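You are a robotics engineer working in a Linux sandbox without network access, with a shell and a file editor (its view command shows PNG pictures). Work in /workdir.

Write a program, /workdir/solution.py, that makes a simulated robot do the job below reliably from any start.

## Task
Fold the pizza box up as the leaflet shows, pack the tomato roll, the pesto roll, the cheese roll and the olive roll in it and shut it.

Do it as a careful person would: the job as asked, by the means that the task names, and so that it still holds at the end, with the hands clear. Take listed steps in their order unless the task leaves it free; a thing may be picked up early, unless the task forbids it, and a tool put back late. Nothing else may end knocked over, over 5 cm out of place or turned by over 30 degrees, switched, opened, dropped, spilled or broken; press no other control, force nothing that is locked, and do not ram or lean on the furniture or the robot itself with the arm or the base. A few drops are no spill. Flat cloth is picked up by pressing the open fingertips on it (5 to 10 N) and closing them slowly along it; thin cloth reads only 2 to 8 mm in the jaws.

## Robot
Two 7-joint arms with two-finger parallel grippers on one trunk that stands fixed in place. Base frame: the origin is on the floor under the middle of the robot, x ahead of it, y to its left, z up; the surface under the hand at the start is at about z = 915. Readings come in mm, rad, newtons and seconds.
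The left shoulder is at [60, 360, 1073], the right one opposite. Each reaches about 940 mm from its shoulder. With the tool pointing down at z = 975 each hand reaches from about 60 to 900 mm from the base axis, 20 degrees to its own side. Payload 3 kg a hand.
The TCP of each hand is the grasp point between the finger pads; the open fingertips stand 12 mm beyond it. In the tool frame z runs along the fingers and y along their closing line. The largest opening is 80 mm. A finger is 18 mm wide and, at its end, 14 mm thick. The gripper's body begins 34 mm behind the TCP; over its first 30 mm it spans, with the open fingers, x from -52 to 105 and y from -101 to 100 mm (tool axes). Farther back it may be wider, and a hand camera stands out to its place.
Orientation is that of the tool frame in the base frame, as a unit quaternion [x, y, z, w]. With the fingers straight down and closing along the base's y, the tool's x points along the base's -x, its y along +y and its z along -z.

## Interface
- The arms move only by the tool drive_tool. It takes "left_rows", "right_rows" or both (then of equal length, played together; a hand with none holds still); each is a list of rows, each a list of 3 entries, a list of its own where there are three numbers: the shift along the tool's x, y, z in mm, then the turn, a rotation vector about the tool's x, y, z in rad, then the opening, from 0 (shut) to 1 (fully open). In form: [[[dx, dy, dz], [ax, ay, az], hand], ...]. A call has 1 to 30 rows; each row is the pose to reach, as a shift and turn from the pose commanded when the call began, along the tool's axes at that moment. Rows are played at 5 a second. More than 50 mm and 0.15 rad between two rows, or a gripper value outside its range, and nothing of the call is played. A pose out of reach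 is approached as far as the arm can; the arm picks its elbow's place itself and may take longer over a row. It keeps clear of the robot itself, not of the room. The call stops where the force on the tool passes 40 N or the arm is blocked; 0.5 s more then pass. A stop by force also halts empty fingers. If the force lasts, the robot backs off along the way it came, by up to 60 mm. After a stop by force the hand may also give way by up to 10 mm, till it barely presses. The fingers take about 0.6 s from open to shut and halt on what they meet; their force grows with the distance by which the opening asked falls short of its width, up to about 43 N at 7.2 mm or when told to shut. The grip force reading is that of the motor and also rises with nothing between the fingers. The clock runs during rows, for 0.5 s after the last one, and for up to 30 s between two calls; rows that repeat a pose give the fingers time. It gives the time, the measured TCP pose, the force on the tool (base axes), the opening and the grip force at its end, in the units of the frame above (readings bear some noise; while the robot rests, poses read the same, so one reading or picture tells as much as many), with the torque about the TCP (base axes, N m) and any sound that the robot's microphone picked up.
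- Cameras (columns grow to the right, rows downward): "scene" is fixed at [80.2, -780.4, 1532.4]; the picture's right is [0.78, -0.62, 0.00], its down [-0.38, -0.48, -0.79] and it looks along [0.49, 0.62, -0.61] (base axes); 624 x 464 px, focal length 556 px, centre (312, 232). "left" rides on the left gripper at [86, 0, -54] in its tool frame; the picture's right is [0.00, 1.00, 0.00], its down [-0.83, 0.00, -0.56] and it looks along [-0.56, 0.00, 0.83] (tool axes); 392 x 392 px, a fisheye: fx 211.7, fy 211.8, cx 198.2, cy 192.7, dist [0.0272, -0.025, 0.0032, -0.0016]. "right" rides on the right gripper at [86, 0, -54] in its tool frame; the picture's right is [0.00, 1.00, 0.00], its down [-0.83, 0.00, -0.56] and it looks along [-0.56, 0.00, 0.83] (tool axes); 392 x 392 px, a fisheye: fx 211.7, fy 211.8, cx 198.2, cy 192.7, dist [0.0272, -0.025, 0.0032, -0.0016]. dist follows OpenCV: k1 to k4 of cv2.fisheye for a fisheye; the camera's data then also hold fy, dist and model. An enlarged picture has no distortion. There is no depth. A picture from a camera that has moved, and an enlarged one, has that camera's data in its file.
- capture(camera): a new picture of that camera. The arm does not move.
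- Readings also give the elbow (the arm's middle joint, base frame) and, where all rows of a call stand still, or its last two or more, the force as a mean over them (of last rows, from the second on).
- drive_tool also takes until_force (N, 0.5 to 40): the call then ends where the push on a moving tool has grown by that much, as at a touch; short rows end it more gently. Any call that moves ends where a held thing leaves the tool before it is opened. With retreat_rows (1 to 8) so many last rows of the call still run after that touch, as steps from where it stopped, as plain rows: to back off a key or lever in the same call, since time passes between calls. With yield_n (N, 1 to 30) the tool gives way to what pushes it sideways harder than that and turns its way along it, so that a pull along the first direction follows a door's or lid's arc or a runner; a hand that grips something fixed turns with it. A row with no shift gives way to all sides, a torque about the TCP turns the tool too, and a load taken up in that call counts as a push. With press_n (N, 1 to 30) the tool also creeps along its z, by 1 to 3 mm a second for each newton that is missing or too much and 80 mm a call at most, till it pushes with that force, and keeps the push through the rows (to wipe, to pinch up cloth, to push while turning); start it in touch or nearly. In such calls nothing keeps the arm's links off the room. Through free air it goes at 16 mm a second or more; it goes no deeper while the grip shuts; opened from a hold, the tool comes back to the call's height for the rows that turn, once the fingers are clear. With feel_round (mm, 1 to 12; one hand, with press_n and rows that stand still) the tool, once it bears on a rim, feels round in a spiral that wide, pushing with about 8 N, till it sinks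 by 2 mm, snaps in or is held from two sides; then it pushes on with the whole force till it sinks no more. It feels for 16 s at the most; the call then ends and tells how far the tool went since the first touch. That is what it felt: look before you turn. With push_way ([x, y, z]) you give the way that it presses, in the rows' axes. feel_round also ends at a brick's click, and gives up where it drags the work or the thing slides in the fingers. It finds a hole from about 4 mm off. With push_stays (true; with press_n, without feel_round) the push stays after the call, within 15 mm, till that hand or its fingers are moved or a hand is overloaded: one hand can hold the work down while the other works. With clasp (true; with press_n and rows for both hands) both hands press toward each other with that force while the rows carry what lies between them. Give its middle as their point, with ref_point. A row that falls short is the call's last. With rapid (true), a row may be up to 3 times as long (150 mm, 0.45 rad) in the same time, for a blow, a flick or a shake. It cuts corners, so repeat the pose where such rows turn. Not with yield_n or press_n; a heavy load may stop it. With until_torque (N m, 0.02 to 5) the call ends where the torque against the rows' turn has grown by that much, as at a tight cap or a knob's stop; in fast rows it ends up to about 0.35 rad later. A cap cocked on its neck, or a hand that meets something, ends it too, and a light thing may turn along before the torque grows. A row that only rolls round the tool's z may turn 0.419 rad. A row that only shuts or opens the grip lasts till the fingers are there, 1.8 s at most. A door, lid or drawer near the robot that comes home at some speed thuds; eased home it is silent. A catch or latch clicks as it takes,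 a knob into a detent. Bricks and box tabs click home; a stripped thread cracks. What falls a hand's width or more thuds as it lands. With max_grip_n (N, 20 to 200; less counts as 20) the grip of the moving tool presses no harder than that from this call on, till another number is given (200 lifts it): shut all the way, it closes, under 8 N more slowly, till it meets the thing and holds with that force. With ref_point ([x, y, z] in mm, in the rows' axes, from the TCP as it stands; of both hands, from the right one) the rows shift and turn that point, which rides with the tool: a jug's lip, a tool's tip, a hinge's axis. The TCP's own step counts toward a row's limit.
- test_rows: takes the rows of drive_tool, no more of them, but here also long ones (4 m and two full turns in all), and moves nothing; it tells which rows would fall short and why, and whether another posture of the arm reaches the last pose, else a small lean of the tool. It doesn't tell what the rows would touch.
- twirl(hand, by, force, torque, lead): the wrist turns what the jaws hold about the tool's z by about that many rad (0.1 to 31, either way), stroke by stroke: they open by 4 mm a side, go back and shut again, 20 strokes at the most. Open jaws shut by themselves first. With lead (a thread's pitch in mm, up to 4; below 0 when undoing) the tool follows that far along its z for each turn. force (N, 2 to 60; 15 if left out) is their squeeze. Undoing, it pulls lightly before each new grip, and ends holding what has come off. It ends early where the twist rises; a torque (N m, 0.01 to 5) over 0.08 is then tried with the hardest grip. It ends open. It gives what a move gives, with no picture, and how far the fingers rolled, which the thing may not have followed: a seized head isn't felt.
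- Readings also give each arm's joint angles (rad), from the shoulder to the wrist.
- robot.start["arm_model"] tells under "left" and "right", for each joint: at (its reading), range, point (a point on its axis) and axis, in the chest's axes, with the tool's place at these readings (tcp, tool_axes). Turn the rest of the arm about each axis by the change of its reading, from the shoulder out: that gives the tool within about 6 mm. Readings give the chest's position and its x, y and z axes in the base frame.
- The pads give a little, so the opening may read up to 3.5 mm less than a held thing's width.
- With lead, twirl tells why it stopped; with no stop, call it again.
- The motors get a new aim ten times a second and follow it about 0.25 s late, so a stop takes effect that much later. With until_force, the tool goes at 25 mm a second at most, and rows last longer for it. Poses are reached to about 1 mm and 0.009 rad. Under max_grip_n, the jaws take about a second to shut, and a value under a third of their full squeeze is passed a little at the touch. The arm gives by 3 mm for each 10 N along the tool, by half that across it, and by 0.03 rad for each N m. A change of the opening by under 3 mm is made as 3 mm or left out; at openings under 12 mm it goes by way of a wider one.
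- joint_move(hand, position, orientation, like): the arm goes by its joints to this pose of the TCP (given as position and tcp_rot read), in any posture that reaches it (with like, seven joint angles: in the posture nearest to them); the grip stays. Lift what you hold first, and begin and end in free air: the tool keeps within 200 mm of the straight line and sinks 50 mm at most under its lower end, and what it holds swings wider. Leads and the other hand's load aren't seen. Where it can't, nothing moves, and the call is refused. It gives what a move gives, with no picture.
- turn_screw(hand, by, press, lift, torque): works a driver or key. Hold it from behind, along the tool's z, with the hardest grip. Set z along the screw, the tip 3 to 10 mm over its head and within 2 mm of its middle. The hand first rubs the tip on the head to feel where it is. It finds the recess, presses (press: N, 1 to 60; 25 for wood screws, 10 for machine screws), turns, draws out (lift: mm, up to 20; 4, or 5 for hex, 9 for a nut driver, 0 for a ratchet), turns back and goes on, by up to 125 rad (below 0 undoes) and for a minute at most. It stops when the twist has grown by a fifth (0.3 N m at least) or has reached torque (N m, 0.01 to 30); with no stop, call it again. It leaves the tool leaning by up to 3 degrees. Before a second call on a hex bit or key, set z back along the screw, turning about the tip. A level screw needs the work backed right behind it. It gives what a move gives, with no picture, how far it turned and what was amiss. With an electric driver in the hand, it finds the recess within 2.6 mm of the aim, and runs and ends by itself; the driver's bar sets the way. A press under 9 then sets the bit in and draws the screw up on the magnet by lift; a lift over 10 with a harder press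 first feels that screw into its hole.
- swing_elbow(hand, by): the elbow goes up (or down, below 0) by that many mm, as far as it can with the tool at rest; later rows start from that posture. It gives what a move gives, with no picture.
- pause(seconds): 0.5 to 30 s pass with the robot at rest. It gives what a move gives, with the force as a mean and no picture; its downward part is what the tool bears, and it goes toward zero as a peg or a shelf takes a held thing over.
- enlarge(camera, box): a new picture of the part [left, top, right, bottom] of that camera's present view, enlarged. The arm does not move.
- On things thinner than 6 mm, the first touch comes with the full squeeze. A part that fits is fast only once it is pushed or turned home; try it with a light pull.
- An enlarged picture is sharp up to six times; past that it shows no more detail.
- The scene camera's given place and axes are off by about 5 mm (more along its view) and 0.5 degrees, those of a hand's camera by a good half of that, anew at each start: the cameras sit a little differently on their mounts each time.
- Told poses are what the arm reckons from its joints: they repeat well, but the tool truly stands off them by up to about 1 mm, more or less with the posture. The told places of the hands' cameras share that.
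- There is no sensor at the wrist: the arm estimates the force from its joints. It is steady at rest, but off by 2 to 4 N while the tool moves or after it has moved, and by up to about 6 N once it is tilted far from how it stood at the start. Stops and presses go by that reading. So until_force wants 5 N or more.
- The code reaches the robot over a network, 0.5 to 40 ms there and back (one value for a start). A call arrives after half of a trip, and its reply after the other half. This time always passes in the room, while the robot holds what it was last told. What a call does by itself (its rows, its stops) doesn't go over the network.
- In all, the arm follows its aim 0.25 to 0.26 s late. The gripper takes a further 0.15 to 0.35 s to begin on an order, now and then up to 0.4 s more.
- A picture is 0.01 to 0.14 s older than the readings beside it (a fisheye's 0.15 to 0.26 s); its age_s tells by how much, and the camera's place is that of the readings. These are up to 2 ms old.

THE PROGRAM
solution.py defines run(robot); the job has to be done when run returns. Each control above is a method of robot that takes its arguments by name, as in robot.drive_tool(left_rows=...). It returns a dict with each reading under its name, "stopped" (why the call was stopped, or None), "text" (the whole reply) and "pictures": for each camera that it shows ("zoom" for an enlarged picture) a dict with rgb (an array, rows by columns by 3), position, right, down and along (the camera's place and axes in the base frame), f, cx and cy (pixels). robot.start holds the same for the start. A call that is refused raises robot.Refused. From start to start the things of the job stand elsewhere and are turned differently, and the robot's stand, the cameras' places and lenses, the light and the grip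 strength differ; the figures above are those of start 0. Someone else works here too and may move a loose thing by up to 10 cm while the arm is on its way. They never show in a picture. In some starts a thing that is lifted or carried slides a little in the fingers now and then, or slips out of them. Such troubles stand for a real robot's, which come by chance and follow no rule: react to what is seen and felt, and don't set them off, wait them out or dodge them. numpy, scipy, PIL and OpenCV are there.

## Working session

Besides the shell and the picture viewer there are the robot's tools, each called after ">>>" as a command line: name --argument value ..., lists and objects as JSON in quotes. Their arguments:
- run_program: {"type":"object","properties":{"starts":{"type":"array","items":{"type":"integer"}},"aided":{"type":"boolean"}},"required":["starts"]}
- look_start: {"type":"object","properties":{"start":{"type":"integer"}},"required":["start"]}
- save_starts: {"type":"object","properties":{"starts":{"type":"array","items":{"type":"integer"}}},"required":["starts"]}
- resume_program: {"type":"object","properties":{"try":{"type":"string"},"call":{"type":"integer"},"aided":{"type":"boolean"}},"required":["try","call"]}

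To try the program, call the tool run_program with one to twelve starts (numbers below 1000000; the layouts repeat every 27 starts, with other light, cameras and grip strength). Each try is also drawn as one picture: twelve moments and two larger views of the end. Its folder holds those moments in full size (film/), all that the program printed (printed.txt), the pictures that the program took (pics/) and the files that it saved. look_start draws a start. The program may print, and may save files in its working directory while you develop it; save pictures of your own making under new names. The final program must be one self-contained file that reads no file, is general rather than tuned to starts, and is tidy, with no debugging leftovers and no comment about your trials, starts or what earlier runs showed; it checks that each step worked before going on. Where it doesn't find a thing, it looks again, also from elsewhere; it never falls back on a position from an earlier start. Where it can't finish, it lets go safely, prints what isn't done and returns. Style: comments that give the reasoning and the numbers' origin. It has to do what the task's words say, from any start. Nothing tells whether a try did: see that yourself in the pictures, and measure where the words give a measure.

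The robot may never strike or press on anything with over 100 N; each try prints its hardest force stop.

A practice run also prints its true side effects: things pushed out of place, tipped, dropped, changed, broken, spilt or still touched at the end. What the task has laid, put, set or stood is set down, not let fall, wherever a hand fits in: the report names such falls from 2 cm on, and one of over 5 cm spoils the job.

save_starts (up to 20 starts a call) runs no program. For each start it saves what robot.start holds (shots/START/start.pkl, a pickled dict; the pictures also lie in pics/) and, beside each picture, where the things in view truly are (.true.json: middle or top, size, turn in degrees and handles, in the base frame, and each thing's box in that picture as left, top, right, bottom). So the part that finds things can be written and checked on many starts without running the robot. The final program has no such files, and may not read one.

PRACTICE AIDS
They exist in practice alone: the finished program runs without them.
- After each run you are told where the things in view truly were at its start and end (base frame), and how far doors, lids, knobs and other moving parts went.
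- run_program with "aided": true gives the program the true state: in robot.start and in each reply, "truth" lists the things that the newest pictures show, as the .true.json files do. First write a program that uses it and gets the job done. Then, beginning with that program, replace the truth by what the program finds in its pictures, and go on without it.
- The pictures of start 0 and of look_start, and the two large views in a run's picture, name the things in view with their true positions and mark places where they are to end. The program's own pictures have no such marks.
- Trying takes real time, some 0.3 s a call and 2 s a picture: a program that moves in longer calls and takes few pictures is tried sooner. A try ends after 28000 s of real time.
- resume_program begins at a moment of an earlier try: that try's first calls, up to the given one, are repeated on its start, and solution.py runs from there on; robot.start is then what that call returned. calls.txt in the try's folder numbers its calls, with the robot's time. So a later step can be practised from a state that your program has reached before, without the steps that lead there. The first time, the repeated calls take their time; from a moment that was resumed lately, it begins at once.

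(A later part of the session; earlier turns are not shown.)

```bash
cd /workdir && ls && wc -l src/* dev/*.py
```

```text
dev
geo.py
pics
runs
shots
solution.py
src
start0
   149 src/a_model.py
   177 src/b_vision.py
    90 src/c_things.py
   117 src/d_arms.py
   470 src/e_job.py
    10 dev/cd.py
    15 dev/col.py
    17 dev/dry.py
    19 dev/e1.py
    30 dev/e10.py
    36 dev/e11.py
    40 dev/e12.py
    20 dev/e13.py
    29 dev/e14.py
    22 dev/e15.py
     3 dev/e16.py
     4 dev/e17.py
     9 dev/e18.py
     7 dev/e19.py
    35 dev/e2.py
     5 dev/e20.py
     6 dev/e21.py
     8 dev/e21d.py
     4 dev/e22.py
    15 dev/e23.py
    18 dev/e24.py
    21 dev/e3.py
    18 dev/e4.py
    30 dev/e5.py
    33 dev/e6.py
    23 dev/e7.py
    24 dev/e8.py
    28 dev/e9.py
    76 dev/fake.py
    78 dev/lib0.py
    21 dev/rect.py
   109 dev/s2.py
   106 dev/s3.py
    16 dev/sheet.py
   113 dev/steps.py
    13 dev/t1.py
    15 dev/t2.py
    11 dev/t3.py
    12 dev/tv.py
  2102 total
```

```bash
cd /workdir && cat src/a_model.py src/b_vision.py
```

```text
"""Fold a pizza box up from its flat blank, pack four rolls in it and shut it.

Folded card springs back to a little over half of the angle it was bent to, so every
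panel is bent well past its final angle.  One hand holds the box while the other folds.

All poses are written in the box's frame, in mm and degrees: the origin is on the counter
under the middle of the base, u points to the side nearer the robot, v points to the lid
(the robot's right) and z points up.  The hand cameras tell where that frame is.
"""
from typing import NamedTuple

import cv2
import numpy as np
from scipy.optimize import least_squares
from scipy.spatial.transform import Rotation


class Trouble(Exception):
    """A step has not worked; the text tells what was seen or felt."""


# ------------------------------------------------------------------------------ geometry

TABLE = 915.0    # height of the counter, from the task
X, Y, Z = np.eye(3)


def turn(axis, degrees):
    return Rotation.from_rotvec(np.radians(degrees) * np.asarray(axis, float)).as_matrix()


def ray(degrees):
    """Unit vector of a plane, at an angle to its first axis."""
    return np.array([np.cos(np.radians(degrees)), np.sin(np.radians(degrees))])


def unit(vectors):
    return vectors / np.maximum(np.linalg.norm(vectors, axis=-1, keepdims=True), 1e-9)


def wrap(degrees):
    return (degrees + 180) % 360 - 180


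def span(first, last, step):
    """Even steps of at most `step` from first to last, both included."""
    return np.linspace(first, last, int(np.ceil(abs(last - first) / step - 1e-9)) + 1)


class Frame(NamedTuple):
    """A place and a heading on the counter, in the robot's base frame."""
    x: float
    y: float
    yaw: float

    @property
    def axes(self):
        return turn(Z, self.yaw)

    def to_room(self, points):
        return np.asarray(points, float) @ self.axes.T + [self.x, self.y, TABLE]

    def from_room(self, points):
        return (np.asarray(points, float) - [self.x, self.y, TABLE]) @ self.axes

    def moved(self, u, v, yaw=0.0):
        return Frame(*self.to_room([u, v, 0])[:2], self.yaw + yaw)


# ------------------------------------------------------------------------------- the box
# Sizes are those of the die-cut blank, measured in rectified pictures to about 0.5 mm.

MID = 1.5        # half the card's thickness: the creases hinge at this height
SIDE = 86.5      # u of the side creases
END = 91.5       # v of the back crease, -v of the front crease
EAR = 88.0       # v of the ears' creases
WALL = 48.0      # from crease to crease up the front and back walls
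WALL_TOP = 7.0   # the strip between the front wall and the inner wall
INNER = 47.5     # the inner wall, without its tabs
LID = 173.0      # from the lid's crease to the flap's
WING = 81.5      # u of the wings' creases
FLAP = 39.0      # depth of the flap and the wings
LID_ROOT = END + WALL
LID_END = LID_ROOT + LID
NEAR, FAR, BACK, FRONT = 1, -1, 1, -1    # signs of u and v


def cut_panels():
    """name: (parent, way out from the crease, the crease's distance that way, outline)."""
    def strip(*half):
        return [*half, *[(-u, v) for u, v in half[::-1]]]

    top, inner = -LID_ROOT, -LID_ROOT - WALL_TOP
    panels = {
        "base": (None, X, 0, strip((SIDE, -END), (SIDE, END))),
        "front": ("base", -Y, END, strip((87, -END), (87, top))),
        "top": ("front", -Y, -top, strip((84, top), (84, inner))),
        "inner": ("top", -Y, -inner, strip((82.5, inner), (80, inner - INNER))),
        "back": ("base", Y, END, strip((86, END), (86, LID_ROOT))),
        "lid": ("back", Y, LID_ROOT, strip((WING, LID_ROOT), (WING, LID_END))),
        "flap": ("lid", Y, LID_END, strip((77, LID_END), (65, LID_END + FLAP))),
    }
    wing = [(145, 0), (147, 9), (153, 17), (162, 24), (175, 32), (190, 39), (290, 39), (305, 0)]
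    for s in NEAR, FAR:
        side = [(SIDE, -EAR), (134, -EAR), (134, EAR), (SIDE, EAR)]
        panels["side", s] = ("base", s * X, SIDE, [(s * u, v) for u, v in side])
        panels["wing", s] = ("lid", s * X, WING, [(s * (WING + h), v) for v, h in wing])
        for t, end in (BACK, 142), (FRONT, 146):
            ear = [(89, EAR), (89, end), (122.5, end), (132.5, end - 20), (132.5, EAR)]
            panels["ear", s, t] = (("side", s), t * Y, EAR, [(s * u, t * v) for u, v in ear])
    return panels


PANELS = cut_panels()


def rim_of(outline, pitch=6.0):
    """Points round an outline in the card's middle plane, with the outline's direction."""
    corners = np.c_[outline, np.full(len(outline), MID)]
    points, along = [], []
    for a, b in zip(corners, np.roll(corners, -1, 0)):
        count = max(1, round(np.linalg.norm(b - a) / pitch))
        points += [a + (b - a) * (i + 0.5) / count for i in range(count)]
        along += [unit(b - a)] * count
    return np.array(points), np.array(along)


RIMS = {name: rim_of(panel[3]) for name, panel in PANELS.items()}


def folded(angles):
    """Turn and shift that take each panel from the flat blank to these crease angles."""
    places = {None: (np.eye(3), np.zeros(3))}
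    for name, (parent, out, distance, _) in PANELS.items():
        axes, shift = places[parent]
        fold, hinge = turn(np.cross(out, Z), angles.get(name, 0)), out * distance + MID * Z
        places[name] = (axes @ fold, shift + axes @ (hinge - fold @ hinge))
    del places[None]
    return places


def rim_points(angles):
    """All rim points of the folded box, the rims' directions and the panels' normals."""
    parts = [(RIMS[name][0] @ axes.T + shift, RIMS[name][1] @ axes.T,
              np.tile(axes[:, 2], (len(RIMS[name][0]), 1)))
             for name, (axes, shift) in folded(angles).items()]
    return [np.vstack(column) for column in zip(*parts)]


# -------------------------------------------------------------------------------- vision
# Hue is (log G/R, log B/G), counted from that of the gripper's white body, which is in every
# hand picture.  It hardly changes with light or shade: card reads (-0.3, -0.55) and the wooden
# counter (-0.5, -1.05), each within about 0.05.

CARD_HUE, CARD_HUE_SPREAD = (-0.31, -0.55), (0.14, 0.17)
MOUNT_ERROR = np.array([2, 2, 2, 0.25, 0.25, 0.25])    # mm and degrees, from the task


class View:
    """A picture of a hand camera.  `mount` is the shift and turn by which that camera truly
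    sits off its told place, in its own axes."""

    def __init__(self, picture, mount):
        self.lens, self.mount = picture, mount
        self.rgb = picture["rgb"].astype(np.float32)
        self.told_axes = np.column_stack([picture[k] for k in ("right", "down", "along")])
        self.white = np.median(self.rgb[365:385, 170:230].reshape(-1, 3), axis=0)

    def place(self, mount=None):
        mount = self.mount if mount is None else mount
        return (self.lens["position"] + self.told_axes @ mount[:3],
                self.told_axes @ turn(mount[3:], 1))

    def project(self, points, mount=None):
        position, axes = self.place(mount)
        seen = (points - position) @ axes
        off_axis = np.minimum(np.arctan2(np.hypot(seen[..., 0], seen[..., 1]), seen[..., 2]), 1.6)
        radius = off_axis * np.polyval([*self.lens["dist"][::-1], 1], off_axis ** 2)
        return (unit(seen[..., :2]) * radius[..., None] * [self.lens["f"], self.lens["fy"]]
                + [self.lens["cx"], self.lens["cy"]])

    def shows(self, pixels):
        """Whether pixels are inside the lens's circle and above the fingers."""
        x, y = pixels[..., 0], pixels[..., 1]
        inside = np.hypot(x - self.lens["cx"], y - self.lens["cy"]) < 212
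        return inside & (x > 6) & (x < 385) & (y > 6) & (y < 243)

    def colour(self, pixels):
        grid = pixels.reshape(len(pixels), -1, 2).astype(np.float32)
        return cv2.remap(self.rgb, grid, None, cv2.INTER_LINEAR).reshape(*pixels.shape[:-1], 3)

    def hue(self, rgb):
        return np.diff(np.log(rgb + 2) - np.log(self.white + 2), axis=-1)

    def cardness(self, rgb):
        return np.exp(-0.5 * (((self.hue(rgb) - CARD_HUE) / CARD_HUE_SPREAD) ** 2).sum(-1))

    def from_above(self, frame, us, vs, z):
        """The level plane at height z, resampled on a grid: colours, and where it is seen."""
        grid = np.stack([*np.meshgrid(us, vs, indexing="ij"), np.full((len(us), len(vs)), z)], -1)
        pixels = self.project(frame.to_room(grid))
        return self.colour(pixels), self.shows(pixels)


def shadow_of(pixels, shape):
    """Mask of what the box covers, from its rim points' pixels."""
    mask = np.zeros(shape, np.uint8)
    ends = np.cumsum([len(rim[0]) for rim in RIMS.values()])[:-1]
    for outline in np.split(np.round(pixels * 8).astype(np.int32), ends):
        cv2.fillPoly(mask, [outline], 1, shift=3)
    return mask


class Contour:
    """The box's outer contour as a view should show it, matched to the edges it does show."""

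    def __init__(self, view, frame, angles, search):
        points, along, normal = rim_points(angles)
        pixels = view.project(frame.to_room(points))
        tangent = unit(view.project(frame.to_room(points + along)) - pixels)
        out = tangent[:, ::-1] * [1, -1]
        mask = shadow_of(pixels, view.rgb.shape[:2])

        def covered(where):
            x, y = np.clip(np.round(where).astype(int), 0, len(mask) - 1).T
            return mask[y, x].astype(int)

        outward = covered(pixels - 3 * out) - covered(pixels + 3 * out)
        self.index = np.flatnonzero((outward != 0) & view.shows(pixels))
        self.view, self.out = view, (out * outward[:, None])[self.index]
        # Of the card's two faces, the one that stands farther out makes the contour.
        bulge = (view.project(frame.to_room(points + normal)) - pixels)[self.index]
        self.face = MID * np.sign((bulge * self.out).sum(1))[:, None]
        self.edge = self.pixels(frame, points, normal)
        self.clear = np.zeros(len(self.index), bool)
        if len(self.index):
            self.match(tangent[self.index], search)

    def pixels(self, frame, points, normal, mount=None):
        on_face = points[self.index] + self.face * normal[self.index]
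        return self.view.project(frame.to_room(on_face), mount)

    def match(self, tangent, search):
        """Across the contour, take the steepest change that has card inside and none outside."""
        steps = np.arange(-search - 3, search + 3.1, 0.5)
        lines = self.edge[:, None] + steps[:, None] * self.out[:, None]
        rgb = np.mean([self.view.colour(lines + k * tangent[:, None]) for k in span(-2, 2, 1)], 0)
        card = self.view.cardness((rgb[:, :-2] + rgb[:, 1:-1] + rgb[:, 2:]) / 3)
        contrast = np.clip(card[:, :-10] - card[:, 10:], 0, 1)
        slope = np.linalg.norm(np.sqrt(rgb[:, 7:-5]) - np.sqrt(rgb[:, 5:-7]), axis=-1)
        score = contrast * slope
        best = np.clip(score.argmax(1), 1, score.shape[1] - 2)
        rows = np.arange(len(best))[:, None]
        near = best[:, None] + [-1, 0, 1]
        weight = score[rows, near] ** 2 + 1e-9
        self.edge = self.edge + self.out * ((steps[6:-6][near] * weight).sum(1)
                                            / weight.sum(1))[:, None]
        self.clear = contrast[rows[:, 0], best] > 0.3

    def misses(self, frame, points, normal, mount=None):
        """Pixels by which the model stands off the clear edges."""
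        off = self.pixels(frame, points, normal, mount) - self.edge
        return (off * self.out).sum(1)[self.clear]


class Fit(NamedTuple):
    frame: Frame
    angles: dict
    mount: np.ndarray
    share: float    # how much of the expected contour was found in its place
    doubt: float    # mm by which the base's corners might be off, for a pixel of noise


def fit_box(views, frame, angles, free=(), calibrate=False):
    """Fit the box's place to its contour in some views of one camera; with it the angles of
    the `free` creases, and the camera's mount if the views allow to `calibrate`."""
    def unpack(p):
        bent = {**angles, **dict(zip(free, p[3:]))}
        return Frame(*p[:3]), bent, p[-6:] if calibrate else views[0].mount

    def misses(p, contours):
        place, bent, mount = unpack(p)
        points, _, normal = rim_points(bent)
        return np.concatenate([c.misses(place, points, normal, mount) for c in contours])

    def cost(p, contours):
        return np.r_[misses(p, contours), (p - start) / leeway]

    # The leeway only keeps what the views don't show from drifting.
    start = np.r_[frame, [angles.get(name, 0) for name in free], np.zeros(6 * calibrate)]
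    leeway = np.r_[20, 20, 10, np.full(len(free), 20), MOUNT_ERROR[:6 * calibrate]]
    p = start
    for search in 12, 6, 3, 3:
        place, bent, mount = unpack(p)
        contours = [Contour(View(v.lens, mount), place, bent, search) for v in views]
        result = least_squares(cost, p, args=(contours,), loss="cauchy", f_scale=search / 4,
                               x_scale=leeway, max_nfev=8)
        p = result.x
    found = np.sum(np.abs(misses(p, contours)) < 1.5)
    spread = np.diag(np.linalg.inv(result.jac.T @ result.jac + np.diag(leeway ** -2.0)))
    doubt = np.sqrt(spread[:3] @ [1, 1, np.radians(END) ** 2])
    return Fit(*unpack(p), found / max(1, sum(len(c.index) for c in contours)), doubt)


def search_box(view, frame, angles, reach, yaws):
    """Coarse place of the box within `reach` of a guess: where its shape, laid on the counter
    as this view would see it, has card just inside its border and none just outside."""
    cell, half = 4.0, 400
    grid = np.arange(-half - reach, half + reach + 1, cell)
    rgb, seen = view.from_above(frame, grid, grid, 2 * MID)
    card = cv2.medianBlur(view.cardness(rgb).astype(np.float32), 3)
    evidence = ((card - 0.4) * seen).astype(np.float32)
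    eye = frame.from_room(view.place()[0])
    best = (-np.inf, frame)
    for yaw in yaws:
        points = rim_points(angles)[0] @ turn(Z, yaw).T
        flat = eye + (points - eye) * ((eye[2] - 2 * MID) / np.maximum(eye[2] - points[:, 2:], 20))
        size = int(2 * half / cell) + 1
        mask = shadow_of((flat[:, 1::-1] + half) / cell, (size, size)).astype(np.float32)
        score = cv2.matchTemplate(evidence, mask - cv2.blur(mask, (11, 11)), cv2.TM_CCORR)
        _, peak, _, (column, row) = cv2.minMaxLoc(score)
        if peak > best[0]:
            best = (peak, frame.moved(row * cell - reach, column * cell - reach, yaw))
    return best[1]
```

```bash
cd /workdir && cat src/c_things.py src/d_arms.py
```

```text
FLUTE = 8.0    # pitch of the corrugation


def gauge_crease(view, frame, angles, name, candidates):
    """The angle of one crease, told by where its panel's outer cut edge lies, and how plainly
    that edge shows.  A cut through corrugated card is a row of light and dark flutes, unlike
    any fold line or shadow."""
    _, out, _, outline = PANELS[name]
    if name[0] == "ear":    # it is the ear's long edge that faces up
        first, last = np.c_[outline[-2:], [MID, MID]]
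    else:
        corners = np.c_[outline, np.full(len(outline), MID)]
        first, last = corners[np.argsort(corners @ out)[-2:]]
    distance = span(2, np.linalg.norm(last - first) - 2, 0.5)
    edge = first + distance[:, None] * unit(last - first)
    flutes = np.exp(2j * np.pi * distance / FLUTE) * np.hanning(len(distance))
    strength = []
    for angle in candidates:
        axes, shift = folded({**angles, name: angle})[name]
        pixels = view.project(frame.to_room(edge @ axes.T + shift))
        seen = view.shows(pixels)
        light = np.log(view.colour(pixels)[:, 0] + 8)
        ripple = (light - np.median(light)) * seen
        strength.append(abs(ripple @ flutes) / np.abs(flutes).sum())
    best = int(np.argmax(strength))
    return float(candidates[best]), strength[best]


def find_counter(view, around):
    """The counter's front edge near a place, as a frame on it whose u points out over the
    drop; None unless it shows along 25 cm.  Wood has little blue; floor and doors are grey."""
    cell, best = 2.0, (125, None)
    us, vs = np.arange(-150, 420, cell), np.arange(-450, 450, cell)
    for yaw in span(172, 188, 0.5):
        line = Frame(around.x, around.y, yaw)
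        rgb, seen = view.from_above(line, us, vs, 0.0)
        grey = np.clip((view.hue(rgb)[..., 1] + 0.8) / 0.5, 0, 1)
        rise = ((grey[4:] - grey[:-4]) * (seen[4:] & seen[:-4])).sum(1)
        rise = np.convolve(rise, [0.25, 0.5, 0.25], "same")
        if rise.max() > best[0]:
            best = (rise.max(), line.moved(us[rise.argmax() + 2], 0))
    return best[1]


def free_run(view, counter, start, way):
    """How far along the counter's edge, from v = start, the 23 cm behind that edge are bare
    wood: the v of the first thing in the way, or of the end of what the view shows."""
    vs = start + way * np.arange(0, 260, 4.0)
    rgb, seen = view.from_above(counter, np.arange(-230, -14, 4.0), vs, 0.0)
    foreign = (view.hue(cv2.blur(rgb, (3, 3)))[..., 1] > -0.42) & seen
    blocked = cv2.erode(foreign.astype(np.uint8), np.ones((3, 3))).any(0) | (seen.mean(0) < 0.5)
    return vs[blocked.argmax() if blocked.any() else -1] - 4 * way


# Hue of each roll's top, filling and dough together, in the order that the task lists them.
FILLINGS = {"tomato": (-0.52, -0.80), "pesto": (-0.30, -0.87),
            "cheese": (-0.36, -1.13), "olive": (-0.38, -0.78)}


class Roll(NamedTuple):
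    place: np.ndarray    # x, y in the robot's base frame
    hue: np.ndarray


def find_rolls(view, around, reach):
    """The rolls within `reach` of a place (x, y), the plainest first.  A roll is a disc of
    52 mm whose dough is both brighter and more orange than tin, wood or card all round it."""
    grid = np.arange(-reach - 34, reach + 35.0)
    rgb, seen = view.from_above(Frame(*around[:2], 0), grid, grid, 21.0)    # its shoulder's height
    dough = 2 * np.log(rgb[..., 0] + 8) - np.log(rgb[..., 2] + 8)
    x, y = np.mgrid[-34:35, -34:35]
    radius, sector = np.hypot(x, y), np.floor(np.arctan2(y, x) / (np.pi / 4)) % 8

    def mean(image, region):
        return cv2.filter2D(image.astype(np.float32), -1, (region / region.sum()).astype(np.float32))

    inside, outside = (radius > 17) & (radius < 25), (radius > 27) & (radius < 33)
    steps = np.sort([mean(dough, inside & (sector == k)) - mean(dough, outside & (sector == k))
                     for k in range(8)], axis=0)
    hue = view.hue(mean(rgb, radius < 18))
    odd = np.min([np.linalg.norm(hue - known, axis=-1) for known in FILLINGS.values()], axis=0)
    contrast = steps.mean(0) * (steps[1] > 0.15) * (odd < 0.17) * (mean(seen, radius < 27) > 0.97)
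    rolls = []
    while contrast.max() > 0.7:
        i, j = np.unravel_index(contrast.argmax(), contrast.shape)
        rolls.append(Roll(np.array(around[:2]) + [grid[i], grid[j]], hue[i, j]))
        contrast[np.hypot(*np.meshgrid(grid - grid[i], grid - grid[j], indexing="ij")) < 44] = 0
    return rolls


# ---------------------------------------------------------------------------------- arms

BEYOND = 12.0    # the fingertips end this far beyond the TCP
FINGER = 15.0    # a fingertip's thickness, pad and backing
HALF = 9.0       # half a fingertip's width
OPEN = 80.0
SHOULDERS = {"left": np.array([60, 360, 1073]), "right": np.array([60, -360, 1073])}
CAMERA = np.array([86, 0, -54 - BEYOND])    # from the fingertips, in the tool's axes
# The wrist's centre lies 207 mm behind the TCP and 88 mm off the tool's axis (arm model).  The
# elbow is straight when it is 717 mm from the shoulder and folded shut at 200 mm.
STRETCH = (228, 700)


class Pose(NamedTuple):
    """A hand's pose: the point between its fingertips' ends, its axes and its opening in mm."""
    tip: np.ndarray
    axes: np.ndarray
    gap: float

    def shifted(self, u=0.0, v=0.0, z=0.0):
        return self._replace(tip=np.add(self.tip, [u, v, z]))

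    def opened(self, gap):
        return self._replace(gap=gap)

    def turned(self, axis, degrees, about):
        rotation = turn(axis, degrees)
        return Pose(about + rotation @ np.subtract(self.tip, about), rotation @ self.axes, self.gap)


def down(heading=0.0):
    """Fingers straight down.  At heading 0 they close along v, with the camera on the u side."""
    return turn(Z, heading) @ np.diag([1.0, -1.0, -1.0])


def stretch(hand, frame, pose):
    """Distance from the shoulder to the wrist's centre."""
    along = frame.axes @ pose.axes[:, 2]
    to_shoulder = SHOULDERS[hand] - frame.to_room(pose.tip) + (207 + BEYOND) * along
    axial = to_shoulder @ along
    return np.hypot(axial, np.linalg.norm(to_shoulder - axial * along) - 88)


def strain(hand, frame, poses):
    """By how many mm the worst of these poses is too far from the shoulder, or too near."""
    reaches = [stretch(hand, frame, pose) for pose in poses]
    return max([0] + [max(STRETCH[0] - reach, reach - STRETCH[1]) for reach in reaches])


class Arms:
    """Plays lists of poses, given in some frame, as the relative rows that drive_tool takes."""

    def __init__(self, robot):
        self.robot, self.reading, self.aim = robot, robot.start, {}
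        for hand in SHOULDERS:
            self.aim[hand] = self.measured(hand, min(OPEN, self.width(hand)))

    def width(self, hand):
        return self.reading[hand + "_gripper_width"]

    def measured(self, hand, gap):
        axes = Rotation.from_quat(self.reading[hand + "_tcp_rot"]).as_matrix()
        return Pose(self.reading[hand + "_position"] + BEYOND * axes[:, 2], axes, gap)

    def resync(self, hand):
        """A stop or a press shifts the robot's own aim; at rest and unloaded it can be read."""
        self.aim[hand] = self.measured(hand, self.aim[hand].gap)

    def pose(self, hand, frame):
        tip, axes, gap = self.aim[hand]
        return Pose(frame.from_room(tip), frame.axes.T @ axes, gap)

    def path(self, hand, frame, poses, step, swing):
        """Poses in the room, at most `step` mm and `swing` rad apart."""
        path = [self.aim[hand]]
        for pose in poses:
            start, end = path[-1], Pose(frame.to_room(pose.tip), frame.axes @ pose.axes, pose.gap)
            rotation = Rotation.from_matrix(start.axes.T @ end.axes).as_rotvec()
            rows = max(np.linalg.norm(end.tip - start.tip) / step, np.linalg.norm(rotation) / swing)
            for part in span(0, 1, 1 / max(1, rows))[1:]:
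                axes = start.axes @ Rotation.from_rotvec(part * rotation).as_matrix()
                path.append(Pose(start.tip + part * (end.tip - start.tip), axes, end.gap))
        return path[1:]

    def row(self, hand, pose):
        tip, axes, _ = self.aim[hand]
        shift = pose.tip - tip - BEYOND * (pose.axes[:, 2] - axes[:, 2])
        return [(axes.T @ shift).tolist(),
                Rotation.from_matrix(axes.T @ pose.axes).as_rotvec().tolist(),
                float(np.clip(pose.gap / OPEN, 0, 1))]

    def move(self, frame, step=40, swing=0.13, hold=0, may_stop=False, **orders):
        """Take the `left` and `right` hands through their poses, then rest for `hold` rows.
        Other orders go to drive_tool.  Returns why it stopped early, if it `may_stop`."""
        paths = {hand: self.path(hand, frame, orders.pop(hand), step, swing)
                 for hand in SHOULDERS if hand in orders}
        length = max(map(len, paths.values())) + hold
        for first in range(0, length, 30):
            rows = range(first, min(first + 30, length))
            parts = {hand: [path[min(i, len(path) - 1)] for i in rows]
                     for hand, path in paths.items()}
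            self.reading = self.robot.drive_tool(
                **{hand + "_rows": [self.row(hand, pose) for pose in part]
                   for hand, part in parts.items()}, **orders)
            self.aim.update({hand: part[-1] for hand, part in parts.items()})
            stop = self.reading["stopped"]
            if not stop and "out of reach" in self.reading["text"]:
                stop, may_stop = "a pose was out of reach", False
            if stop:
                for hand in SHOULDERS:
                    self.resync(hand)
                if may_stop:
                    return stop
                raise Trouble(stop)
        return None
```

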